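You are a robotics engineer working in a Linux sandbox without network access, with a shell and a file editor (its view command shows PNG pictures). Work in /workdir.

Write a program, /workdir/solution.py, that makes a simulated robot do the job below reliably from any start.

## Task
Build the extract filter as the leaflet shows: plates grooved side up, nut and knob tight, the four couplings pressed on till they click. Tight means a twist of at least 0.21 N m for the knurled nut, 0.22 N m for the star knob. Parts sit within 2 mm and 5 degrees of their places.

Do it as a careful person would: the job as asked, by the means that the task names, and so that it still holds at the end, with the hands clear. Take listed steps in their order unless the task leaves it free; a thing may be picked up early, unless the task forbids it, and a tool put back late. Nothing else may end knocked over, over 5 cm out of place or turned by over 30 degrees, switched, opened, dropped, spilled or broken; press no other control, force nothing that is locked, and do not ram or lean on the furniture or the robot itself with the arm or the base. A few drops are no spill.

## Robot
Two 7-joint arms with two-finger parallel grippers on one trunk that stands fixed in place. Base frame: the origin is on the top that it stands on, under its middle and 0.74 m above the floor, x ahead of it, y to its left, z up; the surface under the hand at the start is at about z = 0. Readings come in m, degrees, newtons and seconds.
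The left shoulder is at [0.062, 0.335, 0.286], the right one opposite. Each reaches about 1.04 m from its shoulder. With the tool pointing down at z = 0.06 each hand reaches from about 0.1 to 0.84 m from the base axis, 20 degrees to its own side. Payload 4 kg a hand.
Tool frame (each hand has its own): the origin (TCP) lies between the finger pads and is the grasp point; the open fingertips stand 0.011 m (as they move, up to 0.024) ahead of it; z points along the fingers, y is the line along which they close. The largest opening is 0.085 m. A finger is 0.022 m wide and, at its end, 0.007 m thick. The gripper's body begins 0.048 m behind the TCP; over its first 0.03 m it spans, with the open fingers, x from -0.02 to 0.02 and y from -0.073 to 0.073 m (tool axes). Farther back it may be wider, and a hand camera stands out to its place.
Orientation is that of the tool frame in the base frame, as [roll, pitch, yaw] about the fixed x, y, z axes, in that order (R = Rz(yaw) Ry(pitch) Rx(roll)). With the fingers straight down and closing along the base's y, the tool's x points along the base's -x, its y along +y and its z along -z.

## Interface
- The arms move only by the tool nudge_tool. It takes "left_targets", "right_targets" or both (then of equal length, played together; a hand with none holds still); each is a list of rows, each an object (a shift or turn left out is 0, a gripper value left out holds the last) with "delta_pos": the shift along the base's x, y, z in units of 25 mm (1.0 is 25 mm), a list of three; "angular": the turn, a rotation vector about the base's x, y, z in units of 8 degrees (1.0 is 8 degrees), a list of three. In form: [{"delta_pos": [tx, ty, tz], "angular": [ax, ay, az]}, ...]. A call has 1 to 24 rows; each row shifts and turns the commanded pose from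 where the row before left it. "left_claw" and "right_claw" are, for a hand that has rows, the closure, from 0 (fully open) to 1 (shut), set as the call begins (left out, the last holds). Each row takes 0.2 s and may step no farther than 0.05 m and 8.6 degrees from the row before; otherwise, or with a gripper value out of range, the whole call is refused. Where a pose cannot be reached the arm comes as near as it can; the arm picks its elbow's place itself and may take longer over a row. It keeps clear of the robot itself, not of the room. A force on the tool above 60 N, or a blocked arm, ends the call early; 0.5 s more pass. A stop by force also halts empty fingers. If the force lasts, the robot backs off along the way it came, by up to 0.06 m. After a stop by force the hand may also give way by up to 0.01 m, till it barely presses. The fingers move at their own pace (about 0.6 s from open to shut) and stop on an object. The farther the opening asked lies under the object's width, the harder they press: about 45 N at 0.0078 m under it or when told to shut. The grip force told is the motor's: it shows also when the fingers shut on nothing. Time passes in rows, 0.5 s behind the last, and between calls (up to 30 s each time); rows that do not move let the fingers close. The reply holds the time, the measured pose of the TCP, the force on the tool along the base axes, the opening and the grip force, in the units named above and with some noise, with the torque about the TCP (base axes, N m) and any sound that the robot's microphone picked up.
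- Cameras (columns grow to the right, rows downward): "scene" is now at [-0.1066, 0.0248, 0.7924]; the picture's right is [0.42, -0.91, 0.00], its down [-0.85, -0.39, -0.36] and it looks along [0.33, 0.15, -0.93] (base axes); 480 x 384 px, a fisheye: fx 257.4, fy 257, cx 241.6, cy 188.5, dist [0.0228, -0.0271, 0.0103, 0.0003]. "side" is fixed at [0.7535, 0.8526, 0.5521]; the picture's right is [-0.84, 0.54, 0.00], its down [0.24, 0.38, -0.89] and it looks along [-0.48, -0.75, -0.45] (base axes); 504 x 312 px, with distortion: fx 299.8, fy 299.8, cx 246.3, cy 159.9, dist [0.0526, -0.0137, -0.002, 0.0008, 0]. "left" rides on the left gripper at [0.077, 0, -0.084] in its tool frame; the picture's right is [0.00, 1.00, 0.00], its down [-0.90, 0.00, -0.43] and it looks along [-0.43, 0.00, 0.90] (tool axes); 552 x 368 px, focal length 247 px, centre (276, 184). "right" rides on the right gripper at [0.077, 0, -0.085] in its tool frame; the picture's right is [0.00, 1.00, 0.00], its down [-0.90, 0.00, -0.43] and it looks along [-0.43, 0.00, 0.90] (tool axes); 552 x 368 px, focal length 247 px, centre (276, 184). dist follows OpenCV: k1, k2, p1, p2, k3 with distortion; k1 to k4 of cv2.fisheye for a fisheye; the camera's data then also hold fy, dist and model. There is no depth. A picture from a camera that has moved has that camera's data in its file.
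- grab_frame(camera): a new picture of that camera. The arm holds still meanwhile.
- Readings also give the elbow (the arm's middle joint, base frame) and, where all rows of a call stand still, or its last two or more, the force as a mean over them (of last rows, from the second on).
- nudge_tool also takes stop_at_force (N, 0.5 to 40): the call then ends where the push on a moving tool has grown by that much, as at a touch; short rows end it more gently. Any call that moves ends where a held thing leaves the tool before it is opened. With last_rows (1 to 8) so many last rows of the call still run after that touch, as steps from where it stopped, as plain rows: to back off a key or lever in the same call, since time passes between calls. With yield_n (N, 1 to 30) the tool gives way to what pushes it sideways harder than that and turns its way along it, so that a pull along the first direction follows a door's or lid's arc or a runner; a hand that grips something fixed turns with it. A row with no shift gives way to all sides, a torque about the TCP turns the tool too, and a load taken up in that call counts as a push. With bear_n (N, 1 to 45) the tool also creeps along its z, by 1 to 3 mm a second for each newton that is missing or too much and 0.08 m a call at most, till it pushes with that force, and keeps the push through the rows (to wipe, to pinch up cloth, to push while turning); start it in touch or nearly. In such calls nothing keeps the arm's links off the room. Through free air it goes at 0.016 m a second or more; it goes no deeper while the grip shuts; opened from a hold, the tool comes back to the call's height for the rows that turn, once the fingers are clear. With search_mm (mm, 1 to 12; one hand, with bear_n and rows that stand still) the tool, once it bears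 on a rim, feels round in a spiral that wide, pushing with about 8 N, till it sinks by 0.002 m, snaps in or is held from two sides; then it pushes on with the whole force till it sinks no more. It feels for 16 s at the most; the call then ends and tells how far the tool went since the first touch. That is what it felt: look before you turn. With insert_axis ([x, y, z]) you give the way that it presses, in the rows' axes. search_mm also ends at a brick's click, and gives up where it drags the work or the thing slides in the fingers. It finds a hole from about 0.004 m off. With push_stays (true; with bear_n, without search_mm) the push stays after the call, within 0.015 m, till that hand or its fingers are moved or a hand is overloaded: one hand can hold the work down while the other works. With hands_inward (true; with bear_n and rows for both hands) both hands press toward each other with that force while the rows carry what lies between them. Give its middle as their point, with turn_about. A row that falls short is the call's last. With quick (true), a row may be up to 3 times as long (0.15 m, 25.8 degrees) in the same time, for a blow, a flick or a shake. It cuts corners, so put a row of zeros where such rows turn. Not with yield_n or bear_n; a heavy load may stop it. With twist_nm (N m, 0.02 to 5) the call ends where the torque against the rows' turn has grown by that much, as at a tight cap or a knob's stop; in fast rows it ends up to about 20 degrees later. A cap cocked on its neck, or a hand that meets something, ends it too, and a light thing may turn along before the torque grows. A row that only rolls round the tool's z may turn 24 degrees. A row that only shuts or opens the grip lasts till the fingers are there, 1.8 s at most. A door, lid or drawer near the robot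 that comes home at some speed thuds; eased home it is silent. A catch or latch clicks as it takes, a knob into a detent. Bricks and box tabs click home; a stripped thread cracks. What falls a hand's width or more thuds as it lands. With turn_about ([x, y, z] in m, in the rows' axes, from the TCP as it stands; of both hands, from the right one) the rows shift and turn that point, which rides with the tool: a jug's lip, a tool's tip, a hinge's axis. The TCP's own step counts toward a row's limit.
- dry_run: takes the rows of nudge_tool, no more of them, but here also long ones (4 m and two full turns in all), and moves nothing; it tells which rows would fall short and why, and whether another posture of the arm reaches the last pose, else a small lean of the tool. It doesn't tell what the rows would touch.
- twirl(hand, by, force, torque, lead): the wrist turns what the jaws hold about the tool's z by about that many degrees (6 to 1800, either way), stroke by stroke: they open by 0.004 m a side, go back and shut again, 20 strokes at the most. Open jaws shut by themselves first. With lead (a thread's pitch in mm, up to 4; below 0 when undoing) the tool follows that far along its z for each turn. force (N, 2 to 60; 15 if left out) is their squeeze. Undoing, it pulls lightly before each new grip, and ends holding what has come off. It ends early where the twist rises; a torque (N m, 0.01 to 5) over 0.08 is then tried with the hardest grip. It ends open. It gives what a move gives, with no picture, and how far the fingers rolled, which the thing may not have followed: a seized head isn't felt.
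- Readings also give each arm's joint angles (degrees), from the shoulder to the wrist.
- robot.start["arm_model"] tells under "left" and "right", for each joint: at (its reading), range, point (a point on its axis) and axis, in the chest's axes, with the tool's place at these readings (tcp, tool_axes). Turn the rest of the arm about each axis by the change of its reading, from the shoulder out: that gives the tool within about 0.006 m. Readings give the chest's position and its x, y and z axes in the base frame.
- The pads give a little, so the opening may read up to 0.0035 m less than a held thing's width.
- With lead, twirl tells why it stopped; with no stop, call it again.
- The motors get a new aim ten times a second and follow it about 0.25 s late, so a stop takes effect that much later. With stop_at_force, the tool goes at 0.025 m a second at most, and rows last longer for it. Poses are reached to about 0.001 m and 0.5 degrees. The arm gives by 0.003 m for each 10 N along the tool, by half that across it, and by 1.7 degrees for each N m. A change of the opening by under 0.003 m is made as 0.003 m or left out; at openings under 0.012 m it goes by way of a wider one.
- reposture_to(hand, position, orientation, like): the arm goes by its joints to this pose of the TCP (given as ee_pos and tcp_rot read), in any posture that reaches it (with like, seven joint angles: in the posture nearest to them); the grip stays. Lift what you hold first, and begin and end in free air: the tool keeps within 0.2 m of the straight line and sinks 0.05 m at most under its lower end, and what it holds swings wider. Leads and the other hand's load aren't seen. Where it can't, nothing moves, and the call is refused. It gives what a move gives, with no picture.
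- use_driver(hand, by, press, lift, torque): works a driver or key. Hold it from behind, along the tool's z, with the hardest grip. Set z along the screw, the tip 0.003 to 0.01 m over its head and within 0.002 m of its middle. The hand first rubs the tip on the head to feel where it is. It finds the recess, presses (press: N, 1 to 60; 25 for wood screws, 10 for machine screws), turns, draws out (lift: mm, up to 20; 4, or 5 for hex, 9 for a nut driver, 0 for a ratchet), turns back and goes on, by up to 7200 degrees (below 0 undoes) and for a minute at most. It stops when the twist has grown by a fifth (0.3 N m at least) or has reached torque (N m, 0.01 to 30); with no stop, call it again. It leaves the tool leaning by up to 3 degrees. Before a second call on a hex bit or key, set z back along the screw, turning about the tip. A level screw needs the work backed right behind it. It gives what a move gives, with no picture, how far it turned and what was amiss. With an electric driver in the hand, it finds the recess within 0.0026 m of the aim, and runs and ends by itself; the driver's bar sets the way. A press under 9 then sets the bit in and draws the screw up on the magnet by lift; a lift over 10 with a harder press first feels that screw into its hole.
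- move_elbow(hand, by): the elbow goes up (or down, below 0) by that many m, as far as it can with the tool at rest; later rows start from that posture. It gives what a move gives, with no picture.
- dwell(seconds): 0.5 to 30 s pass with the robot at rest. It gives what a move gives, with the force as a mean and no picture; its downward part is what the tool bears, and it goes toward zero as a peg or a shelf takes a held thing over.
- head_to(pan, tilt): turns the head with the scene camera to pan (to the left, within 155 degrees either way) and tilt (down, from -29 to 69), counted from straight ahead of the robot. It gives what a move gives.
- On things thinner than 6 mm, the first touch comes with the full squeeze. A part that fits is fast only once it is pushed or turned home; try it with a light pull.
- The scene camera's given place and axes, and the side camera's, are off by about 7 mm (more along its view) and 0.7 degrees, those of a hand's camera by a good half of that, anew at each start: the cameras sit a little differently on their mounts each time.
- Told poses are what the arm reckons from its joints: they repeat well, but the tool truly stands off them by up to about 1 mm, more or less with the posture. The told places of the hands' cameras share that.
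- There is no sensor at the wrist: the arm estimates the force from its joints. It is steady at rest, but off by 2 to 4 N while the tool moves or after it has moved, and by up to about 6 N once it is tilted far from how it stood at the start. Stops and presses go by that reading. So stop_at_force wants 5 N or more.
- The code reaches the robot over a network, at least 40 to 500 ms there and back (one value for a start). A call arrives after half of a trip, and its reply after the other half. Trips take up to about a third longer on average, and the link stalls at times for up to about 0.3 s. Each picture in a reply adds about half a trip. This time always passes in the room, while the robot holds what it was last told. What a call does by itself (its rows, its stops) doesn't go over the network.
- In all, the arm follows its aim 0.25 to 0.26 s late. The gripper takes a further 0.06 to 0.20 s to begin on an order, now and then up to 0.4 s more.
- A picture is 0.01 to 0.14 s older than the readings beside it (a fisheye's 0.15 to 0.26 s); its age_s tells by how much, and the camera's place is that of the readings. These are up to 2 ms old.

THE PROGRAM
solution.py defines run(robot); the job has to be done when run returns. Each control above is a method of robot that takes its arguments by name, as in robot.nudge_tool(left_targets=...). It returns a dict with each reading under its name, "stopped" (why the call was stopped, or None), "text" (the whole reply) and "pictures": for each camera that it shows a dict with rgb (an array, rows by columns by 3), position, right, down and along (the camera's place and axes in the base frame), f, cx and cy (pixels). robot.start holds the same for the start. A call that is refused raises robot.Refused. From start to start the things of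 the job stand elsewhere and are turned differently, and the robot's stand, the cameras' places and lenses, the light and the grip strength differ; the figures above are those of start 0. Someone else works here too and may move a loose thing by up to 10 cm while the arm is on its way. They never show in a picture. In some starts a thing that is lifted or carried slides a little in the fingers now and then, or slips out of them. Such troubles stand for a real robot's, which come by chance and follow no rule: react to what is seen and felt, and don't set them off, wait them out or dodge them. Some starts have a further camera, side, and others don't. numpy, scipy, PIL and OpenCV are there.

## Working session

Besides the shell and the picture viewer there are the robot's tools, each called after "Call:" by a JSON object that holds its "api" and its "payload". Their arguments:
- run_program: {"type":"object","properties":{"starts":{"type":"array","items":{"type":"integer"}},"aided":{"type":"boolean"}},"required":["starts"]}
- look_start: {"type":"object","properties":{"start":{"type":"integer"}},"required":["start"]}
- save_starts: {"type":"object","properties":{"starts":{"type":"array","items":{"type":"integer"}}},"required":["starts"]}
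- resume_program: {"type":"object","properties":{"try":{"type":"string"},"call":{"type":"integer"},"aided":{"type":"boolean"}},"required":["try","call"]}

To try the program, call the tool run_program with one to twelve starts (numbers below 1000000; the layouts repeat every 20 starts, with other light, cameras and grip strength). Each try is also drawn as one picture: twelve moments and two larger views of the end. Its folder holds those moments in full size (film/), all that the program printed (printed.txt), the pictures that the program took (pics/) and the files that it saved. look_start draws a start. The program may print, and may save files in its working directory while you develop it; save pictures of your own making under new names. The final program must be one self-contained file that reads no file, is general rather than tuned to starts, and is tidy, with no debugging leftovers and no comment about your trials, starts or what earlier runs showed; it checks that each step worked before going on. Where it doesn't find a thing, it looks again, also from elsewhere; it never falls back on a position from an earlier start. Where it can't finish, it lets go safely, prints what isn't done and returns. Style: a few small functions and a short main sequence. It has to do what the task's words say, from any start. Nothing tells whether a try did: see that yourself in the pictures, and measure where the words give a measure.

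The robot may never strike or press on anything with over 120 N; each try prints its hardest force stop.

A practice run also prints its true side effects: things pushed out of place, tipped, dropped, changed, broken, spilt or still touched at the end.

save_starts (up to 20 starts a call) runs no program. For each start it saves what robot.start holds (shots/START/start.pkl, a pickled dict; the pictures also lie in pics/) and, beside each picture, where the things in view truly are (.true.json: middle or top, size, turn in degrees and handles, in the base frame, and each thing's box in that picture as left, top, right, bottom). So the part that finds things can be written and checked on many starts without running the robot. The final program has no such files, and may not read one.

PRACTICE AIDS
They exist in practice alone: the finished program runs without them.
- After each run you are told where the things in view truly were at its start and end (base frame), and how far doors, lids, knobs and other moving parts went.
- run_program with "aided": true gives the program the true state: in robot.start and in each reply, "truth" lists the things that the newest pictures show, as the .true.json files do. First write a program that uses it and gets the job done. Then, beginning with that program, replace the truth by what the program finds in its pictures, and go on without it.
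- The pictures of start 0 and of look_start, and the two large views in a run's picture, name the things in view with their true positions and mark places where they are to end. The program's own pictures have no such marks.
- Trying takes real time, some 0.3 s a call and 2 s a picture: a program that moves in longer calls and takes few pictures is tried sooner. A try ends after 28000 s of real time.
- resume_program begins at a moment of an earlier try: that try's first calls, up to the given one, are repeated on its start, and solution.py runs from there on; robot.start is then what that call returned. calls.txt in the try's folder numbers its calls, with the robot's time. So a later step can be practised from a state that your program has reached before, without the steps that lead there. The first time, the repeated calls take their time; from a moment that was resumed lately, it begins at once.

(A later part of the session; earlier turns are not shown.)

```bash
cd /workdir; cat src/a_head.py src/b_vision.py
```

```text
"""Builds the extract filter: stacks plates and pads, closes the bell and presses on the couplings.

Lengths are in metres and angles in degrees.
"""
import itertools
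from collections import Counter
from contextlib import suppress
from copy import copy
from dataclasses import dataclass, field, replace

import cv2
import numpy as np
from scipy.ndimage import map_coordinates, maximum_filter1d
from scipy.optimize import least_squares, minimize
from scipy.spatial.transform import Rotation

X, Y, UP = np.eye(3)
CIRCLE = np.array([[np.cos(a), np.sin(a)] for a in np.linspace(0, 2 * np.pi, 48, endpoint=False)])


class Setback(Exception):
    """A step did not work."""


def require(condition, complaint):
    if not condition:
        raise Setback(complaint)


def heading(angle):
    return np.array([np.cos(np.radians(angle)), np.sin(np.radians(angle)), 0])


def bearing(direction):
    return np.degrees(np.arctan2(direction[1], direction[0]))


def at_height(point, height):
    return np.array([point[0], point[1], height])


def turn(axes, angles):
    return Rotation.from_euler(axes, angles, degrees=True).as_matrix()


def facing(yaw, tilt):
    """Tool axes of a hand that points down; tilt > 0 leans it to the yaw's side, camera uppermost."""
    return turn("ZY", [yaw, tilt + 180])


def angle_between(axes, other):
    return np.degrees(Rotation.from_matrix(axes @ other.T).magnitude())


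# ---------------------------------------------------------------- the kit

@dataclass(frozen=True)
class Kind:
    name: str
    colour: str
    circles: tuple       # (radius, height) of the circles whose outline shows that colour
    height: float = 0
    width: float = 0     # across the grip
    tips: float = 0      # how far above its foot the fingertips take it
    leans: tuple = (0,)  # tilts of the hand with which it can be put in its place, the best first
    tilts: tuple = (0, 15, -15, 30, -30, -35, 40, -40, 50, 55, 60)  # those with which it can be taken
    yaws: tuple = (0, 180)  # likewise where it lies, from the way its axis points
    pattern: tuple = ()  # height, radii and least contrast of the face that tells its two ends apart
    lies: bool = False
    soft: bool = False


GREEN = Kind("green plate", "green", ((0.029, 0), (0.029, 0.01)), 0.01, 0.058, 0.0015, (50, 60),
             pattern=(0.01, (0.009, 0.026), 0.025))
ORANGE = replace(GREEN, name="orange plate", colour="orange")
PAD = Kind("filter pad", "pale", ((0.029, 0), (0.029, 0.004)), 0.0038, 0.058, -0.004, (50, 60))
STRAY_PAD = replace(PAD, name="stray filter pad", tips=0, leans=(0, 15, -15, 30), tilts=(0, 15, -15, 30))
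DISC = Kind("pressure disc", "grey", ((0.029, 0.01),), 0.01, 0.058, 0.0015, (50, 60))
NUT = Kind("knurled nut", "brass", ((0.016, 0), (0.016, 0.014)), 0.014, 0.032, 0.002)
BELL = Kind("bell", "dark", ((0.0365, 0.1075), (0.0365, 0.116)), 0.135, 0.028, 0.121, (15, 0, 30))
WASHER = Kind("sealing washer", "red", ((0.011, 0), (0.011, 0.008)), 0.008, 0.022, 0.0015, (30, 15, 40, 50), soft=True)
KNOB = Kind("star knob", "dark", ((0.01, 0), (0.0183, 0.0145), (0.018, 0.022)), 0.025, 0.037, 0.004)
GAUGE = Kind("gauge", "pale", ((0.0218, 0.041),), 0.043, 0.044, 0.028, (15, 30, -15, 40))
CAP = Kind("drain cap", "dark", ((0.0107, 0), (0.0107, 0.0225)), 0.024, 0.022, 0.008, (15, 30, -15, 40),
           pattern=(0, (0.001, 0.008), 0.06))
RED_TAIL = Kind("red tail", "red", ((0.011, 0), (0.011, 0.024)), 0.048, 0.022, 0.017, (50, 55, 60, -30, -35, -40),
                lies=True)
BLUE_TAIL = replace(RED_TAIL, name="blue tail", colour="blue")
FALLEN = {  # how parts show and are taken when they lie anyhow
    KNOB: {"tips": 0.019, "circles": ((0.01, 0), (0.01, 0.014), (0.0187, 0.0145), (0.018, 0.024))},
    GAUGE: {"tips": 0.035, "circles": ((0.011, 0), (0.011, 0.027), (0.0218, 0.028), (0.0218, 0.042)), "colour": "neutral"},
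    BELL: {"tips": 0.112, "circles": ((0.036, 0), (0.0365, 0.116), (0.014, 0.116), (0.014, 0.135)), "colour": "neutral",
           "width": 0.073},
    CAP: {"tips": 0.016}, NUT: {"tips": 0.007}, WASHER: {"tips": 0.004}}
FINGERTIPS = Kind("fingertips", "dark", ((0, 0),))

STACK = [GREEN, PAD, ORANGE, PAD, GREEN, PAD, ORANGE, PAD, GREEN, PAD, DISC]
PORTS = {GAUGE: 0.075, CAP: -0.075, RED_TAIL: 0.125, BLUE_TAIL: -0.125}  # along the base, from the rod
KIT = STACK + [NUT, BELL, WASHER, KNOB] + list(PORTS)
KINDS = {kind.name: kind for kind in KIT + [STRAY_PAD]}

SEAL = Kind("seal of the base", "red", ((0.038, 0.028),))
IN_MARK = Kind("red mark of the base", "red", ((0.011, 0.028), (0.011, 0.031)))
OUT_MARK = replace(IN_MARK, name="blue mark of the base", colour="blue")
MARKS = {SEAL: 0, IN_MARK: PORTS[RED_TAIL], OUT_MARK: PORTS[BLUE_TAIL]}

TRAY_TOP, PEG_SEAT, PEG_TOP = 0.0055, 0.017, 0.026
BASE_TOP, PORT_SEAT, STACK_SEAT, SPIGOT_TOP, SHOULDER, ROD_TIP = 0.028, 0.032, 0.036, 0.044, 0.125, 0.179
POSTS = {(0, 0): 0.053, (0.06, 0.33): 0.048, (0.06, -0.33): 0.048}  # places and radii of the robot's head and arms


@dataclass(eq=False)
class Part:
    kind: Kind
    foot: np.ndarray  # middle of the face that goes downward on the filter
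    axis: np.ndarray = field(default_factory=UP.copy)
    match: float = 0  # how well the picture showed it

    def points(self, circles=None):
        across = np.linalg.svd(self.axis[None])[2][1:]
        return np.vstack([self.foot + height * self.axis + radius * CIRCLE @ across
                          for radius, height in circles or self.kind.circles])

    def middle(self):
        return self.foot + self.axis * np.mean([height for _, height in self.kind.circles])

    def upright(self):
        return self.axis[2] > 0.99

    def tumbled(self):
        return not self.upright() and not self.kind.lies

    def radius(self):
        return max(radius for radius, _ in self.kind.circles)

    def moved(self, shift):
        return replace(self, foot=self.foot + shift)

    def turned(self, axes, pivot=0):
        return replace(self, foot=pivot + axes @ (self.foot - pivot), axis=axes @ self.axis)

    def upended(self):
        return replace(self, foot=self.foot + self.kind.height * self.axis, axis=-self.axis)

    def bottom(self):
        circles = self.kind.circles + ((self.kind.circles[0][0], 0),)
        return self.foot[2] + min(height * self.axis[2] - radius * np.hypot(*self.axis[:2]) for radius, height in circles)


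def apart(part, other):
    return np.linalg.norm(part.middle()[:2] - other.middle()[:2])




# ---------------------------------------------------------------- seeing

class Picture:
    """A picture of a hand's camera."""

    def __init__(self, shot, hand):
        self.hand, self.rgb, self.scores, self.veiled = hand, shot["rgb"], None, False
        self.focal, self.centre = shot["f"], np.array([shot["cx"], shot["cy"]])
        self.told_position = np.array(shot["position"])
        self.told_axes = Rotation.from_matrix(np.array([shot["right"], shot["down"], shot["along"]]).T).as_matrix()

    def pose(self):
        mount = self.hand.mount
        return (self.told_position + self.told_axes @ mount[:3],
                self.told_axes @ Rotation.from_rotvec(mount[3:]).as_matrix())

    def project(self, points):
        position, axes = self.pose()
        local = (points - position) @ axes
        return local[..., :2] / np.maximum(local[..., 2:], 1e-3) * self.focal + self.centre

    def locate(self, pixels, height):
        position, axes = self.pose()
        rays = (pixels - self.centre) @ axes.T[:2] + self.focal * axes.T[2]
        return position + rays * (height - position[2]) / rays[..., 2:]

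    def veil(self, boxes):
        """Marks the pixels that show these boxes, so that they count neither for nor against a part."""
        rows, columns = self.rgb.shape[:2]
        pixels = np.stack(np.meshgrid(np.arange(2, columns, 4), np.arange(2, rows, 4)), axis=-1)
        points = np.array([self.locate(pixels, height) for height in (0, 0.025, 0.05)])
        within = distances(boxes, np.pad(points.reshape(-1, 3), ((0, 0), (0, 1)))).min(axis=1) < 0
        self.veiled = cv2.resize(within.reshape(points.shape[:3]).any(axis=0).view(np.uint8), (columns, rows)) > 0

    def score(self, colour):
        """Above zero where the picture has that colour; the table's brown sets the white balance."""
        if self.scores is None:
            smooth = cv2.GaussianBlur(self.rgb.astype(np.float32), (0, 0), 0.7)
            red, light, blue = np.log((smooth + 8) / (self.hand.table_colour + 8)).astype(np.float32).transpose(2, 0, 1)
            warm, pink = red - blue + 0.3, red + blue - 2 * light - 0.02
            tint = np.interp(light, [-0.7, -0.2, 0.25, 1.25], [0.24, 0.16, 0.16, 0.56])
            plain = np.minimum(tint - abs(warm), 0.2 - abs(pink))
            glare = (smooth[..., 1] - self.hand.table_colour[1]) / (255 - self.hand.table_colour[1]) - 0.75
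            self.scores = {
                "table": np.min([0.16 - abs(warm - 0.33), 0.09 - abs(pink), light + 0.9, 0.4 - light], axis=0),
                "green": np.minimum(-0.27 - pink, -0.6 * pink - warm),
                "orange": np.min([warm - 0.51, 0.2 * warm - pink, 0.4 * warm + pink], axis=0),
                "brass": np.maximum(np.min([-0.22 - pink, -0.4 * warm - pink, warm + 0.4 * pink], axis=0), glare),
                "red": np.min([pink - 0.15, pink - 0.3 * warm, warm - 0.1], axis=0),
                "blue": np.minimum(-0.25 - warm, pink + 0.02),
                "tray": np.minimum(-0.2 - warm, 0.02 - pink),
                "pale": np.minimum(plain, 0.4 * (light - 0.05)),
                "grey": np.minimum(plain, 0.4 * (light + 0.35)),
                "dark": np.maximum(np.minimum(plain, 0.4 * (0.15 - light)), 0.4 * (-1 - light)),
            }
            self.scores.update(ground=np.maximum(self.scores["table"], self.scores["tray"]), light=light,
                               neutral=np.maximum(self.scores["grey"], self.scores["dark"]))
        return self.scores[colour]

    def sample(self, colour, pixels):
        """The colour's score at these pixels; NaN outside the picture."""
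        return map_coordinates(self.score(colour), [pixels[..., 1], pixels[..., 0]], order=1, cval=np.nan)

    def outline(self, part):
        """The part's outermost pixel in each direction."""
        pixels = self.project(part.points())
        return pixels[(pixels @ CIRCLE.T).argmax(axis=0)]

    def area(self, part):
        return 1 + cv2.contourArea(self.outline(part).astype(np.float32))

    def edges(self, part, reach):
        """Where the part's colour ends nearest to its outline, as extents in each direction; NaN where it doesn't."""
        outline, steps = self.outline(part), np.arange(-reach, reach + 0.1, 0.5)
        scores = self.sample(part.kind.colour, outline[:, None] + steps[:, None] * CIRCLE[:, None])
        inner, outer = scores[:, :-1], scores[:, 1:]
        ends = (inner > 0) & (outer <= 0)
        offsets = np.where(ends, steps[:-1] + 0.5 * inner / np.where(ends, inner - outer, 1), np.inf)
        nearest = offsets[np.arange(len(CIRCLE)), abs(offsets).argmin(axis=1)]
        return np.where(np.isfinite(nearest), (outline * CIRCLE).sum(axis=1) + nearest, np.nan)

    def misfit(self, part, edges):
        return (self.outline(part) * CIRCLE).sum(axis=1) - edges

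    def contrast(self, part):
        """By how much more the part's silhouette shows its colour than a band around it does."""
        circles = np.rint(self.project(part.points()).clip(-999, 999)).astype(np.int32).reshape(-1, len(CIRCLE), 2)
        within = np.zeros(self.rgb.shape[:2], np.uint8)
        for first in range(len(circles)):
            cv2.fillConvexPoly(within, cv2.convexHull(np.vstack(circles[first:first + 2])), 1)
        around = cv2.dilate(within, np.ones((3, 3), np.uint8), iterations=int(0.3 * part.radius() * self.pixels_per_metre(part)))
        coloured = (self.score(part.kind.colour) > 0).view(np.uint8) * np.uint8(2 - self.veiled)
        return (cv2.mean(coloured, within)[0] - cv2.mean(coloured, around - within)[0]) / 2

    def pixels_per_metre(self, part):
        return self.focal / np.linalg.norm(part.middle() - self.pose()[0])


def fit(picture, part, reach=0.004, level=True):
    """Slides the part's outline onto the picture's edges, on its level or else across the line of sight."""
    scale = picture.pixels_per_metre(part)
    slides = np.linalg.svd([UP if level else part.middle() - picture.pose()[0]])[2][1:] / scale
    for pixels in (max(3, reach * scale), 3):
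        edges = picture.edges(part, pixels)
        found = np.isfinite(edges)
        if found.sum() < 10:
            return replace(part, match=0)
        *slide, swell = least_squares(lambda p: picture.misfit(part.moved(p[:2] @ slides), edges)[found] + p[2],
                                      np.zeros(3), loss="soft_l1", f_scale=0.3, xtol=1e-3, ftol=1e-3).x
        part = part.moved(slide @ slides)
    agreeing = abs(picture.misfit(part, edges) + np.clip(swell, -0.7, 0.7)) < 0.6 + 0.0012 * scale
    in_picture = np.isfinite(picture.sample(part.kind.colour, picture.outline(part) + 2 * CIRCLE))
    return replace(part, match=agreeing.sum() / max(in_picture.sum(), agreeing.sum(), 30))


def standing(kind, middle):
    part = Part(kind, np.zeros(3))
    return part.moved(middle - part.middle())


def laid_out(picture, kind, middle):
    """The part whose middle lies there; a tail points where its barb hides a strip of the ground."""
    if not kind.lies:
        return standing(kind, middle)
    directions = np.array([heading(angle) for angle in range(0, 360, 5)])

    def hidden(aside):
        line = directions[:, None] * np.linspace(0.02, 0.034, 8)[:, None] + aside * np.cross(UP, directions)[:, None]
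        return np.nan_to_num(np.clip(0.25 - picture.sample("ground", picture.project(middle + line)) / 0.12, 0, 1)).mean(axis=1)

    strips = hidden(0) - (hidden(0.01) + hidden(-0.01)) / 2
    weights = np.clip(strips - 0.5 * strips.max(), 0, None) * (directions @ directions[strips.argmax()] > 0.8)
    axis = heading(bearing(weights @ directions))
    return Part(kind, middle - 0.012 * axis, axis, 0.4 + 0.7 * strips.max())


def patches(picture, colour, height):
    """The middle, taken to be at that height, and the area in pixels of each patch of that colour."""
    mask = (picture.score(colour) > 0).astype(np.uint8)
    cores = cv2.morphologyEx(mask, cv2.MORPH_OPEN, cv2.getStructuringElement(cv2.MORPH_ELLIPSE, (7, 7)))
    masks = [mask, cores] + ([cores & ~picture.veiled] if np.any(picture.veiled) else [])
    for contour in sum((cv2.findContours(blobs, cv2.RETR_EXTERNAL, cv2.CHAIN_APPROX_SIMPLE)[0] for blobs in masks), ()):
        blob = cv2.moments(cv2.convexHull(contour))
        if blob["m00"] >= 25:
            middle = picture.locate(np.array([blob["m10"], blob["m01"]]) / blob["m00"], height)
            if np.linalg.norm(middle - picture.pose()[0]) < 0.75:
                yield middle, blob["m00"]


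def spot(picture, kind, floor=0.0):
    """Things of that kind which the picture shows on this level."""
    height = floor + (kind.width / 2 if kind.lies else Part(kind, np.zeros(3)).middle()[2])
    parts = []
    for middle, area in patches(picture, kind.colour, height):
        part = laid_out(picture, kind, middle)
        if 0.4 < area / picture.area(part) < 1.8:
            part = fit(picture, part)
            if kind.lies:
                laid = laid_out(picture, kind, part.middle())
                part = replace(laid, match=min(laid.match, fit(picture, laid).match))
            if part.match > 0.5 and all(apart(part, other) > 0.005 for other in parts):
                parts.append(part)
    return parts


def ground_share(picture, pixels, part):
    """The share of these pixels that show the table or the tray; for a pad on its peg, only the tray."""
    ground = picture.sample("tray" if part.kind is PAD else "ground", pixels)
    return (ground > -0.02).sum() / max(1, np.isfinite(ground).sum())


def stands_free(picture, part):
    """Whether the ground shows around the part, as it doesn't around a drawing."""
    around = picture.outline(part) + (2 + 0.006 * picture.pixels_per_metre(part)) * CIRCLE
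    return ground_share(picture, around, part) > 0.4


def is_there(picture, part):
    """Whether the picture shows the part's outline, or at least something that hides the ground within it."""
    outline = picture.outline(part)
    within = outline + 0.35 * (outline.mean(axis=0) - outline)
    seen = fit(picture, part, 0.006, level=False)
    return seen.match > 0.3 and apart(seen, part) < 0.004 or ground_share(picture, within, part) < 0.2


def has_stayed(pictures, part):
    """Whether any of the pictures shows the part where it was left."""
    return any(seen.match > 0.6 and apart(seen, part) < 0.004 for seen in (fit(picture, part) for picture in pictures))


def gather(pictures, wanted, boxes):
    """Those of the wanted parts, outside the boxes, that the pictures agree about best."""
    def support(part):
        return part.kind is PAD, part.match + sum(other.match**3 for other in sightings if other.kind is part.kind
                                                  and apart(other, part) < 0.012 and other.axis @ part.axis > 0.95)

    sightings = [part for picture in pictures for kind in dict.fromkeys(wanted)
                 for part in spot(picture, kind, PEG_SEAT * (kind is PAD))
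                 if stands_free(picture, part) and not beneath(boxes, part.middle()).any()]
    parts, missing = [], list(wanted)
    for part in sorted(sightings, key=support, reverse=True):
        if part.kind in missing and all(apart(part, other) > max(part.radius(), other.radius()) for other in parts):
            parts.append(part)
            missing.remove(part.kind)
    return parts


def fallen(kind):
    return replace(STRAY_PAD if kind is PAD else kind, **FALLEN.get(kind, {}))


def clues(pictures, kind):
    """Places where the pictures show a patch of about that kind's colour and size, those that most agree about first."""
    places = []
    for picture, model in itertools.product(pictures, (fallen(kind), kind)):
        for middle, area in patches(picture, model.colour, min(0.03, model.width / 2)):
            part = standing(model, middle)
            if 0.25 < area / picture.area(part) < 2.5 and stands_free(picture, part):
                places.append(middle)
    return sorted(places, key=lambda place: -np.exp(-(np.linalg.norm(places - place, axis=1) / kind.width)**2).sum())


def agreement(pictures, part, boxes):
    """How well the pictures show the part's silhouette; less if it floats, leans or runs into a box."""
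    core = 0.8 * min(part.radius(), part.kind.height / 2)
    spine = np.array([[*part.foot + height * part.axis, core] for height in (core, part.kind.height - core)])
    return (np.mean([picture.contrast(part) for picture in pictures]) - 3 * part.bottom() + 0.04 * part.axis[2]**64
            + 10 * min(0, distances(boxes, spine).min()))


def settle(pictures, part, boxes):
    """Shifts and turns the part till it agrees best with these pictures."""
    def posed(change):
        trial = part.turned(Rotation.from_rotvec(0.3 * change[3:] @ across).as_matrix(), part.middle())
        return trial.moved(at_height(0.3 * part.radius() * change, abs(0.004 * change[2]) - trial.bottom()))

    across = np.linalg.svd(part.axis[None])[2][1:]
    best = minimize(lambda change: -agreement(pictures, posed(change), boxes), np.zeros(5), method="Nelder-Mead",
                    options={"initial_simplex": np.eye(6)[:, 1:], "maxfev": 180})
    return replace(posed(best.x), match=-best.fun)


def pattern_shown(picture, part):
    """Above zero if the picture shows the grooves or the hole that the part should have toward it, below zero if not."""
    height, radii, least = part.kind.pattern
    rings = picture.sample("light", picture.project(part.points([(radius, height) for radius in np.linspace(*radii, 24)])))
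    toward = picture.pose()[0] - part.middle()
    facing_it = (1 if height else -1) * part.axis @ toward / np.linalg.norm(toward)
    return max(0, facing_it - 0.15) * np.nan_to_num(np.median(rings.reshape(24, -1), axis=1).std() - least)


def pose_of(pictures, guess, boxes):
    """The part near the guessed one, standing, lying or upended, as it agrees best with these pictures."""
    def best_placed(way):
        steps = 0.7 * way.radius() * np.arange(-2, 3)
        trials = [way.moved(at_height(place - way.middle() + [x, y, 0], -way.bottom())) for x in steps for y in steps]
        return max((replace(trial, match=agreement(pictures, trial, boxes)) for trial in trials), key=lambda part: part.match)

    for picture in pictures:
        picture.veil(boxes)
    kind, place = guess.kind, guess.middle()
    place = np.median([place] + [min((middle for middle, _ in patches(picture, kind.colour, place[2])), default=place,
                                     key=lambda middle: np.linalg.norm(middle - place)) for picture in pictures], axis=0)
    axes = [turn("ZY", [yaw, tilt]) @ UP for tilt, step in ((0, 360), (25, 60), (80, 30), (180, 360)) for yaw in range(0, 360, step)]
    rough = sorted((best_placed(Part(kind, place, axis)) for axis in axes), key=lambda part: part.match)
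    part = max((settle(pictures, trial, boxes) for trial in rough[-5:]), key=lambda part: part.match)
    if len(kind.circles) > 2:
        return part
    return max((part, part.upended()), key=lambda way: sum(pattern_shown(picture, way) for picture in pictures)
               if kind.pattern else way.axis @ guess.axis)  # both have the same silhouette


def table_colour(pictures):
    """The median colour of the ground in front of the robot."""
    ground = np.array([[x, y, 0] for x in np.arange(0, 0.45, 0.01) for y in np.arange(-0.4, 0.5, 0.01)])
    colours = []
    for picture in pictures:
        columns, rows = picture.project(ground).astype(int).T
        seen = (columns >= 0) & (columns < picture.rgb.shape[1]) & (rows >= 0) & (rows < picture.centre[1])
        colours.append(picture.rgb[rows[seen], columns[seen]])
    return np.median(np.vstack(colours), axis=0)
```

```bash
cd /workdir; cat src/c_motion.py src/d_place.py
```

```text
# ---------------------------------------------------------------- moving

UPPER_ARM, FOREARM, WRIST = 0.4208, 0.3144, 0.3095
JOINT_LIMITS = np.array([175, 126, 175, 145, 175, 117, 175])
WIDEST, CLEARANCE, TOUCH = 0.085, 0.025, 7
STILL = {"delta_pos": [0, 0, 0]}


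def tip_reach(opening):
    """How far the fingertips stand ahead of the TCP."""
    return np.sqrt(0.057**2 - (opening / 2 - 0.0055)**2) - 0.0324


def hand_spheres(opening):
    """Spheres (x, y, z, radius in the tool frame) that cover the gripper, its camera and the wrist."""
    y, z = opening / 2, tip_reach(opening)
    half = [(0.007, y + 0.004, z - 0.004, 0.0045), (-0.007, y + 0.004, z - 0.004, 0.0045),
            (0.005, y + 0.007, z - 0.015, 0.008), (-0.005, y + 0.007, z - 0.015, 0.008),
            (0, y + 0.006, z - 0.031, 0.012), (0, y + 0.014, z - 0.054, 0.018), (0, y / 2 + 0.036, -0.055, 0.016),
            (0, y / 4 + 0.048, -0.08, 0.015), (0, 0.015, -0.068, 0.022), (-0.042, 0.008, -0.098, 0.018),
            (-0.042, 0.008, -0.112, 0.016), (0.053, 0.028, -0.157, 0.021)]
    middle = [(0.082, 0, -0.097, 0.02), (0.055, 0, -0.108, 0.012), (0.053, 0, -0.157, 0.021), (0, 0, -0.11, 0.04),
              (0, 0, -0.15, 0.042), (0, 0, -0.19, 0.046), (0, 0, -0.23, 0.048), (0, 0, -0.27, 0.052),
              (0, 0, -WRIST, 0.055)]
    return np.array(half + [(a, -b, c, radius) for a, b, c, radius in half] + middle)


def box(middle, top, radius=0, half=(0, 0), along=X):
    """An upright obstacle: a rectangle of these half sides, grown by the radius."""
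    return [middle[0], middle[1], along[0], along[1], *half, radius, top]


def distances(boxes, spheres):
    """Gaps between each sphere (x, y, z, radius) and each box."""
    x, y, cos, sin, length, width, radius, top = np.array(boxes).T
    dx, dy, above = spheres[:, :1] - x, spheres[:, 1:2] - y, spheres[:, 2:3] - top

    def outside(a, b):
        return np.hypot(np.maximum(a, 0), np.maximum(b, 0)) + np.minimum(np.maximum(a, b), 0)

    beside = outside(abs(dx * cos + dy * sin) - length, abs(dy * cos - dx * sin) - width) - radius
    return outside(beside, above) - spheres[:, 3:]


def beneath(boxes, place):
    """Which of the boxes cover this place."""
    return distances(boxes, np.array([[*place[:2], -1, 0]]))[0] < 0


class Hand:
    """One arm with its gripper and camera."""

    def __init__(self, robot, side):
        self.robot, self.side = robot, side
        self.mirror = 1 if side == "left" else -1
        self.shoulder = np.array([0.06, 0.33 * self.mirror, 0.286])
        self.signs = np.array([-self.mirror, 1, self.mirror, 1, self.mirror, 1, self.mirror])
        self.mount = np.zeros(6)    # the camera's shift and turn from its told place
        self.table_colour = None    # as this camera shows it
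        self.rod = None             # as this arm reckons it
        self.rod_axes = np.eye(3)   # the attitude in which it measured that
        self.load = None            # the held part, in the tool frame
        self.taken_with = None      # the attitude in which it was taken up
        self.sounds = ""
        self.read(robot.start)

    def read(self, reply):
        self.reply = reply
        self.position = np.array(reply[self.side + "_ee_pos"])
        self.axes = turn("xyz", reply[self.side + "_tcp_rot"])
        self.joints = np.array(reply[self.side + "_joint angles"])
        self.opening = reply[self.side + "_opening"]
        self.squeeze = reply[self.side + "_finger_force"]
        self.force = np.array(reply[self.side + "_contact_force"])
        self.sounds += str(reply.get("heard", ""))

    def look(self):
        return Picture(self.robot.grab_frame(camera=self.side)["pictures"][self.side], self)

    def held(self):
        return self.load.turned(self.axes).moved(self.position)

    def hold(self, part):
        self.load = part.moved(-self.position).turned(self.axes.T)

    def forward(self, joints):
        """Tool position and axes at these joint angles."""
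        angles = joints * self.signs
        upper = turn("ZY", angles[:2])
        fore = upper @ turn("ZY", angles[2:4])
        axes = fore @ turn("ZYZ", angles[4:] + [0, 0, 180])
        return self.shoulder + UPPER_ARM * upper[:, 2] + FOREARM * fore[:, 2] + WRIST * axes[:, 2], axes

    def posture(self, position, axes):
        """Joint angles with the elbow straight up, the degrees that they have to spare, and the forearm's direction."""
        x, y, z = position - WRIST * axes[:, 2] - self.shoulder
        bend = (x * x + y * y + z * z - UPPER_ARM**2 - FOREARM**2) / (2 * UPPER_ARM * FOREARM)
        elbow = np.arccos(np.clip(bend, -1, 1))
        lean = np.arctan2(np.hypot(x, y), z) - np.arctan2(FOREARM * np.sin(elbow), UPPER_ARM + FOREARM * bend)
        swing, lean, elbow = np.degrees([np.arctan2(y, x), lean, elbow])
        fore = turn("ZY", [swing, lean + elbow])
        w = fore.T @ axes
        wrist = np.degrees([np.arctan2(w[1, 2], w[0, 2]), np.arccos(np.clip(w[2, 2], -1, 1)), np.arctan2(-w[2, 1], w[2, 0])])
        joints = np.array([swing, lean, 0, elbow, *wrist]) * self.signs
        spare = (JOINT_LIMITS - abs(joints)) * [0.5, 1, 1, 2, 0.3, 1, 0.5]
        return joints, min(*spare, elbow - 20, wrist[1] - 12, 95 + self.mirror * swing), fore[:, 2]

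    def in_posture(self):
        """Whether the elbow and the wrist are bent about as planned."""
        return abs(self.posture(self.position, self.axes)[0] - self.joints)[3:6].max() < 90

    def ease(self, position, axes, opening, boxes):
        """Above zero if the hand can come down to this pose: the lesser of spare degrees and half millimetres of room."""
        heights = np.linspace(position[2], max(0.22, position[2] + 0.08), 3)
        joints, spares, (fore, *_) = zip(*(self.posture(at_height(position, height), axes) for height in heights))
        spare = min(*spares, 90 - np.ptp(joints, axis=0).max())
        spheres = hand_spheres(opening)
        spheres[:, :3] = position + spheres[:, :3] @ axes.T
        arm = [[*position - WRIST * axes[:, 2] - back * fore, 0.055] for back in np.linspace(0, FOREARM, 6)[1:]]
        room = 2000 * min(distances(boxes, np.vstack([spheres, arm])).min(), 0.04)
        return min(spare, room) + 0.03 * max(spare, room)

    def play(self, rows, **options):
        """Runs rows; tells whether they ran to their end."""
        for first in range(0, len(rows), 24):
            self.read(self.robot.nudge_tool(**{self.side + "_targets": rows[first:first + 24]}, **options))
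            self.check_grip()
            if self.reply["stopped"]:
                return False
        return True

    def check_grip(self):
        if self.load and (abs(self.opening - self.load.kind.width) > 0.006 or "left the tool" in str(self.reply["stopped"])):
            name, self.load = self.load.kind.name, None
            raise Setback(f"the {name} is not in the fingers")

    def rows(self, poses, step=0.045):
        """Rows that lead from the present pose through these."""
        rows = []
        for (position, axes), (next_position, next_axes) in zip([(self.position, self.axes)] + poses, poses):
            shift = next_position - position
            spin = Rotation.from_matrix(next_axes @ axes.T).as_rotvec(degrees=True)
            count = int(max(np.linalg.norm(shift) / step, np.linalg.norm(spin) / 8.4)) + 1
            rows += [{"delta_pos": list(shift / count / 0.025), "angular": list(spin / count / 8)}] * count
        return rows

    def is_at(self, position, axes):
        return np.linalg.norm(self.position - position) < 0.005 and angle_between(self.axes, axes) < 3

    def move(self, position, axes=None, step=0.045, **options):
        """Moves straight to this pose; tells whether the tool got there."""
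        pose = position, self.axes if axes is None else axes
        return self.play(self.rows([pose], step), **options) and self.is_at(*pose)

    def approach(self, position, axes=None, force=TOUCH, step=0.045):
        """Moves there or till it touches; the arm's own friction can feel like a touch, but not twice at one place."""
        stop = np.inf
        for _ in range(5):
            if self.move(position, axes, step=step, stop_at_force=force):
                return True
            if np.linalg.norm(self.position - stop) < 0.002:
                break
            stop = self.position
        return False

    def rise(self, height):
        return self.move(self.position + height * UP)

    def carry(self, foot, step=0.045):
        """Brings the held part's foot there; tells whether it touched nothing on the way."""
        shift = foot - self.held().foot
        shift[:2] -= np.clip(shift[:2] / 2, -0.0005, 0.0005)  # the arm's own scatter is only half made up for
        return self.move(self.position + shift, step=step, stop_at_force=TOUCH)

    def feel(self, force):
        """Presses the held part down, feeling round for the way on."""
        self.play([STILL] * 2, bear_n=force, search_mm=3, insert_axis=[0, 0, -1])

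    def open(self, width):
        self.play([STILL], **{self.side + "_claw": float(np.clip(1 - width / WIDEST, 0, 1))})

    def clear_height(self, position, axes, boxes):
        """The least height over this place at which the hand and its load keep clear of the table and the low boxes."""
        spheres = hand_spheres(self.opening)
        if self.load:
            heights = np.linspace(0, self.load.kind.height, 4)
            spheres = np.vstack([spheres] + [[*self.load.foot + h * self.load.axis, self.load.radius()] for h in heights])
        low = np.vstack([boxes[boxes[:, -1] < 0.3], box((0, 0), 0, radius=2)])
        offsets, reach = spheres[:, :3] @ axes.T, spheres[:, 3:] + CLEARANCE
        beside = distances(low, np.array([[*(position + offset)[:2], -1, 0] for offset in offsets])).clip(0)
        return (low[:, -1] + np.sqrt((reach**2 - beside**2).clip(0)) - offsets[:, 2:])[beside < reach].max()

    def route(self, position, axes, boxes, pull):
        """Poses that swing over the boxes to this one or above it, drawn that far toward the shoulder on the way."""
        start = self.joints if self.in_posture() else self.posture(self.position, self.axes)[0]
        change = self.posture(position, axes)[0] - start
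        shares = np.sin(np.linspace(0, np.pi / 2, int(abs(change).max() / 5) + 4))[:, None]**2
        path, attitudes = map(np.array, zip(*map(self.forward, start + shares * change)))
        path += (1 - shares) * (self.position - path[0]) + shares * (position - path[-1])
        path += pull * np.sin(np.pi * shares) * [heading(bearing(self.shoulder - point)) for point in path]
        attitudes[0], attitudes[-1] = self.axes, axes
        heights = np.maximum(maximum_filter1d([self.clear_height(*pose, boxes) for pose in zip(path, attitudes)], 3),
                             self.position[2] + shares[:, 0] * (position[2] - self.position[2]))
        path[:, 2] = np.minimum(np.maximum.accumulate(heights), np.maximum.accumulate(heights[::-1])[::-1])
        return list(zip(path, attitudes))

    def raise_elbow(self):
        """Brings the elbow back up if it has drifted down, where the forearm could sweep things away."""
        planned, present = np.cos(np.radians([self.posture(self.position, self.axes)[0][1], self.joints[1]]))
        if UPPER_ARM * (planned - present) > 0.04:
            with suppress(self.robot.Refused):
                self.read(self.robot.move_elbow(hand=self.side, by=float(UPPER_ARM * (planned - present))))

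    def swing(self, position, axes, boxes):
        """Takes the easiest route toward this pose; tells whether the tool is then at it or straight above it."""
        def merit(route):
            eases = np.minimum(8, [self.ease(*pose, self.opening, boxes) for pose in route])
            return eases.min() + eases.mean() - 5 * max(point[2] for point, _ in route)

        route = max((self.route(position, axes, boxes, pull) for pull in (0, 0.06, 0.12, 0.2, -0.08, -0.16)), key=merit)
        for first in range(0, len(route), 14):
            if not self.play(self.rows(route[first:first + 14])):
                break
            self.raise_elbow()
        above = route[-1][0]
        if not self.is_at(above, axes) and np.linalg.norm(self.position - above) < 0.05:
            self.move(above, axes)
        return np.linalg.norm(self.position - above) < 0.02

    def reposture(self, position, axes):
        """Takes the planned posture by the joints, well above this pose, if the arm allows it."""
        self.move(at_height(self.position, max(0.33, self.position[2])))
        high = at_height(position, max(0.3, position[2] + 0.03))
        with suppress(self.robot.Refused):
            self.read(self.robot.reposture_to(hand=self.side, position=list(high), like=list(self.posture(high, axes)[0]),
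                                              orientation=list(Rotation.from_matrix(axes).as_euler("xyz", degrees=True))))

    def travel(self, position, axes, boxes):
        """Goes to this pose, and feels its way down to it where the room is tight."""
        if not (self.in_posture() and self.swing(position, axes, boxes) and self.in_posture()):
            self.reposture(position, axes)
            require(self.swing(position, axes, boxes), f"the {self.side} arm found no way to its place")
        if np.linalg.norm(self.position - position) > 0.003:
            require(self.approach(position, axes, 2 * TOUCH), f"the {self.side} hand did not reach its place")


# ---------------------------------------------------------------- the workplace

STATIONS = [((0.36, 0.52), (0.38, 0.32), (0.3, 0.12)), ((0.22, 0.5), (0.5, 0.45), (0.46, 0.2), (0.26, 0.2), (0.36, 0.02))]
EASY, OUT_OF_REACH = 3, -12  # degrees of ease
CELL = 0.005
GRID = np.stack(np.meshgrid(np.arange(-0.2, 0.9, CELL), np.arange(-0.8, 0.8, CELL), 0, indexing="ij"), axis=-1)[:, :, 0]


def part_box(part):
    if part.upright() or not part.kind.lies:
        return box(part.foot, 2 * part.foot[2] - part.bottom() + part.kind.height, part.radius())
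    half = part.kind.height / 2
    return box(part.foot + half * part.axis, 2 * part.radius(), half=(half, part.radius()), along=part.axis)


def plan_view(pictures, colour):
    """The cells of the grid on the table's plane that any picture shows in that colour."""
    return np.any([np.nan_to_num(picture.sample(colour, picture.project(GRID))) > 0 for picture in pictures], axis=0)


def bench_boxes(bare, rod):
    """The higher bench that overhangs the table's right edge, with the things on it."""
    xs, ys = GRID[:, 0, 0], GRID[0, :, 1]
    shares = bare[(xs > 0.15) & (xs < rod[0] + 0.38)].mean(axis=0)
    edge = ys[(np.gradient(shares) > 0.1) & (ys < rod[1] - 0.5)].max(initial=ys[0]) + 0.036
    return [box((0.3, edge - 0.5), 0.17, half=(1, 0.5)), box((0.3, edge - 0.53), 0.27, half=(1, 0.5))]


def leaflet_boxes(bare, rod):
    """Steps that cover the leaflet, which leans back from where it hides the table behind the base."""
    def rim(margin):
        return ([(-margin, side, 0) for side in np.linspace(-0.2, 0.2, 21)]
                + [(depth, side * (0.21 + margin), 0) for depth in (0.01, 0.02, 0.03, 0.04) for side in (-1, 1)])

    places = GRID[(abs(GRID[..., 0] - rod[0] - 0.2) < 0.1) & (abs(GRID[..., 1] - rod[1]) < 0.15)]
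    ways = []
    for angle in range(-16, 17, 2):
        cells = np.rint((places[:, None] + np.array(rim(0.008) + rim(-0.008)) @ turn("Z", angle).T - GRID[0, 0]) / CELL)
        around, within = np.split(bare[cells[..., 0].astype(int), cells[..., 1].astype(int)], 2, axis=1)
        contrast = around.mean(axis=1) - within.mean(axis=1)
        ways.append((contrast.max(), places[contrast > contrast.max() - 0.01].mean(axis=0), heading(angle)))
    contrast, foot, back = max(ways, key=lambda way: way[0])
    require(contrast > 0.4, "the leaflet is not to be seen")
    return [box(foot + back * (depth + 0.16) / 2, 1.75 * depth + 0.025, half=((0.16 - depth) / 2 + 0.003, 0.216), along=back)
            for depth in np.linspace(0, 0.14, 11)]


def base_boxes(rod, along):
    """The block, the rod, the spigots and the feet."""
    return ([box(rod, BASE_TOP, half=(0.142, 0.043), along=along), box(rod, ROD_TIP, 0.005)]
            + [box(rod + port * along, SPIGOT_TOP, 0.005) for port in PORTS.values()]
            + [box(rod + foot * along, 0.012, half=(0.013, 0.06), along=along) for foot in (-0.093, 0.093)])


def tray_boxes(blue):
    blue = cv2.morphologyEx(blue.astype(np.uint8), cv2.MORPH_OPEN, np.ones((3, 3)))
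    boxes = []
    for contour in cv2.findContours(blue, cv2.RETR_EXTERNAL, cv2.CHAIN_APPROX_SIMPLE)[0]:
        if cv2.contourArea(contour) > 400:
            middle, sides, angle = cv2.minAreaRect(GRID[contour[:, 0, 1], contour[:, 0, 0], :2].astype(np.float32))
            boxes.append(box(middle, TRAY_TOP, half=np.array(sides) / 2, along=heading(angle)))
    return boxes


def find_base(pictures):
    """Where the rod stands, and the way along the base to its red mark."""
    seals = [part for picture in pictures for part in spot(picture, SEAL)]
    marks = [part for picture in pictures for part in spot(picture, IN_MARK) + spot(picture, OUT_MARK)]
    for seal in sorted(seals, key=lambda part: -part.match):
        ways = [(mark.foot - seal.foot) / MARKS[mark.kind] for mark in marks if abs(apart(mark, seal) - 0.125) < 0.008]
        if len(ways) > 1:
            return seal.foot, heading(bearing(np.median(ways, axis=0)))
    raise Setback("the base is not to be seen")


def calibrate(hand, pictures, rod, along):
    """Sets the camera's mount so that all these pictures agree about the base; gives the base's direction."""
    def mark(kind, change):
        return Part(kind, rod + [*change[:2], 0] + MARKS[kind] * heading(bearing(along) + np.degrees(change[2])))

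    fits = [(picture, fit(picture, mark(kind, np.zeros(3)), 0.01)) for picture in pictures for kind in MARKS]
    views = [(picture, part.kind, picture.edges(part, 3)) for picture, part in fits if part.match > 0.6]
    require(len(views) > 5, f"the {hand.side} camera saw too little of the base")
    spread = np.array([0.0025] * 3 + [0.005] * 3 + [0.01, 0.01, 0.03])

    def misfits(unknowns):
        hand.mount, change = np.split(unknowns[:9] * spread, [6])
        swell = dict(zip(MARKS, unknowns[9:]))
        return np.concatenate([0.7 * unknowns] + [np.nan_to_num(picture.misfit(mark(kind, change), edges) + swell[kind])
                                                  for picture, kind, edges in views])

    best = least_squares(misfits, np.zeros(12), loss="soft_l1", f_scale=0.7, xtol=1e-4, ftol=1e-4).x[:9] * spread
    hand.mount = best[:6]
    return heading(bearing(along) + np.degrees(best[8]))


class Table:
    """The two hands and what they know of the things on the table."""

    def __init__(self, robot):
        self.hands = [Hand(robot, "left"), Hand(robot, "right")]
        self.rod = self.along = None
        self.furniture, self.fixed = [], []  # boxes for what is only in the way, and for what parts stand on
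        self.loose, self.to_do = [], list(KIT)
        self.failed = []                     # hands and attitudes that have been tried on the present part
        self.searched = []                   # kinds, with places where they have been sought in vain
        self.surveys, self.overview = 0, []

    def boxes(self, hand, part=None):
        """What is in this hand's way, but for the part and what it stands on."""
        things = self.fixed + [part_box(other) for other in self.loose]
        if part and things:
            things = list(itertools.compress(things, ~beneath(things, part.middle())))
        arms = [box(other.shoulder, 0.36 if other is hand else 0.8, 0.05 if other is hand else 0.07) for other in self.hands]
        return np.array(things + self.furniture + arms + [box((0, 0), 1, 0.06)])

    def park(self, hand):
        position = np.array([0.34, 0.56 * hand.mirror, 0.4])
        if np.linalg.norm(hand.position - position) > 0.02:
            hand.travel(position, facing(90 * hand.mirror, 12), self.boxes(hand))

    def go(self, hand, position, axes):
        for other in self.hands:
            if other is not hand:
                self.park(other)
        hand.travel(position, axes, self.boxes(hand))

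    def look_from(self, hand, position, axes):
        self.go(hand, position, axes)
        return hand.look()

    def sweep(self):
        """Pictures of the whole table, from other places than the last time."""
        self.surveys += 1
        pictures = []
        for hand in self.hands:
            own = [self.look_from(hand, np.array([x, y * hand.mirror, 0.38]), facing(90 * hand.mirror, 12))
                   for x, y in STATIONS[(self.surveys - 1) % 2]]
            if hand.table_colour is None:
                hand.table_colour = table_colour(own)
            pictures += own
        self.overview = list(pictures)
        return pictures

    def missing(self):
        """The kinds that are still to be fitted and whose place is not known."""
        return list((Counter(self.to_do) - Counter(PAD if part.kind is STRAY_PAD else part.kind for part in self.loose)).elements())

    def taken_up(self):
        """Boxes in which no stray part can lie."""
        return ([thing for thing in self.fixed + self.furniture if thing[-1] > PEG_TOP]
                + [part_box(part) for part in self.loose] + [box(place, 1, radius) for place, radius in POSTS.items()])

    def note(self, part):
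        """Adds a loose part, set on the nearest level that there is beneath it."""
        levels = [0, *np.array(self.fixed)[beneath(self.fixed, part.middle()), -1]] + [PEG_SEAT] * (part.kind is STRAY_PAD)
        floor = min(levels, key=lambda level: abs(level - part.bottom()))
        self.loose.append(replace(part.moved((floor - part.bottom()) * UP), kind=PAD if floor == PEG_SEAT else part.kind))

    def look_closely(self, guess):
        """The part as it lies near the guessed place, by pictures from several sides."""
        def views(hand):
            boxes, poses = self.boxes(hand), []
            for yaw in range(0, 360, 60):
                ways = [(at_height(place + back * heading(yaw), size + height), facing(yaw, tilt))
                        for back, height, tilt in ((0.04, 0.04, 15), (0, 0.06, 0), (0, 0.14, -10))]
                poses += [way for way in ways if hand.ease(*way, WIDEST, boxes) > EASY][:1]
            return hand, sorted(poses, key=lambda pose: hand.posture(*pose)[0][6])

        place, size = guess.middle(), max(guess.kind.height, guess.kind.width)
        hand, poses = max(map(views, self.hands), key=lambda way: len(way[1]) + 5 * way[0].mirror * place[1])
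        pictures = [self.look_from(hand, *pose) for pose in poses]
        from_afar = sorted(self.overview, key=lambda picture: -picture.contrast(guess))
        return pose_of((pictures + from_afar)[:max(2, len(pictures))], guess, self.taken_up())

    def take_stock(self, pictures):
        """Maps the furniture, the base, the tray with its pegs and the loose parts."""
        bare = plan_view(pictures, "table")
        self.furniture = bench_boxes(bare, self.rod) + leaflet_boxes(bare, self.rod)
        self.fixed, self.loose = base_boxes(self.rod, self.along) + tray_boxes(plan_view(pictures, "tray")), []
        self.loose = gather(pictures, self.to_do, self.taken_up())
        self.fixed += [box(part.foot, PEG_TOP, 0.011) for part in self.loose if part.kind is PAD]

    def get_bearings(self):
        """Finds the base, calibrates both cameras on it and maps the table."""
        pictures = self.sweep()
        self.rod, self.along = find_base(pictures)
        self.take_stock(pictures)
        if len(self.loose) < len(KIT):
            pictures += self.sweep()
            self.take_stock(pictures)
        self.along = heading(bearing(sum(self.sight_rod(hand, pictures) for hand in self.hands[::-1])))
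        self.take_stock(pictures)

    def sight_rod(self, hand, pictures):
        """Calibrates the camera and measures the rod in the attitude in which this hand will stack."""
        plate = Part(GREEN, at_height(self.rod, STACK_SEAT))
        hand.rod_axes = placing(self, hand, plate, 50)[1]
        position, yaw = grip_position(plate, hand.rod_axes), bearing(hand.rod_axes[:, 0])
        views = [(at_height(self.rod, 0.23), facing(yaw + side, 0)) for side in (90, -90)]
        views = [view for view in views + [(at_height(position, 0.3), hand.rod_axes)]
                 if hand.ease(*view, WIDEST, self.boxes(hand)) > 0] + [(at_height(position, 0.22), hand.rod_axes)]
        close = [self.look_from(hand, *view) for view in views]
        require(hand.approach(at_height(position, SHOULDER + 0.02), hand.rod_axes), "the rod is in the way")
        close.append(hand.look())
        hand.rise(0.08)
        along = calibrate(hand, [picture for picture in pictures if picture.hand is hand] + close, self.rod, self.along)
        seal = fit(close[-1], Part(SEAL, self.rod), 0.01)
        require(seal.match > 0.5, "the seal is not to be seen")
        hand.rod = seal.foot
        return along
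```

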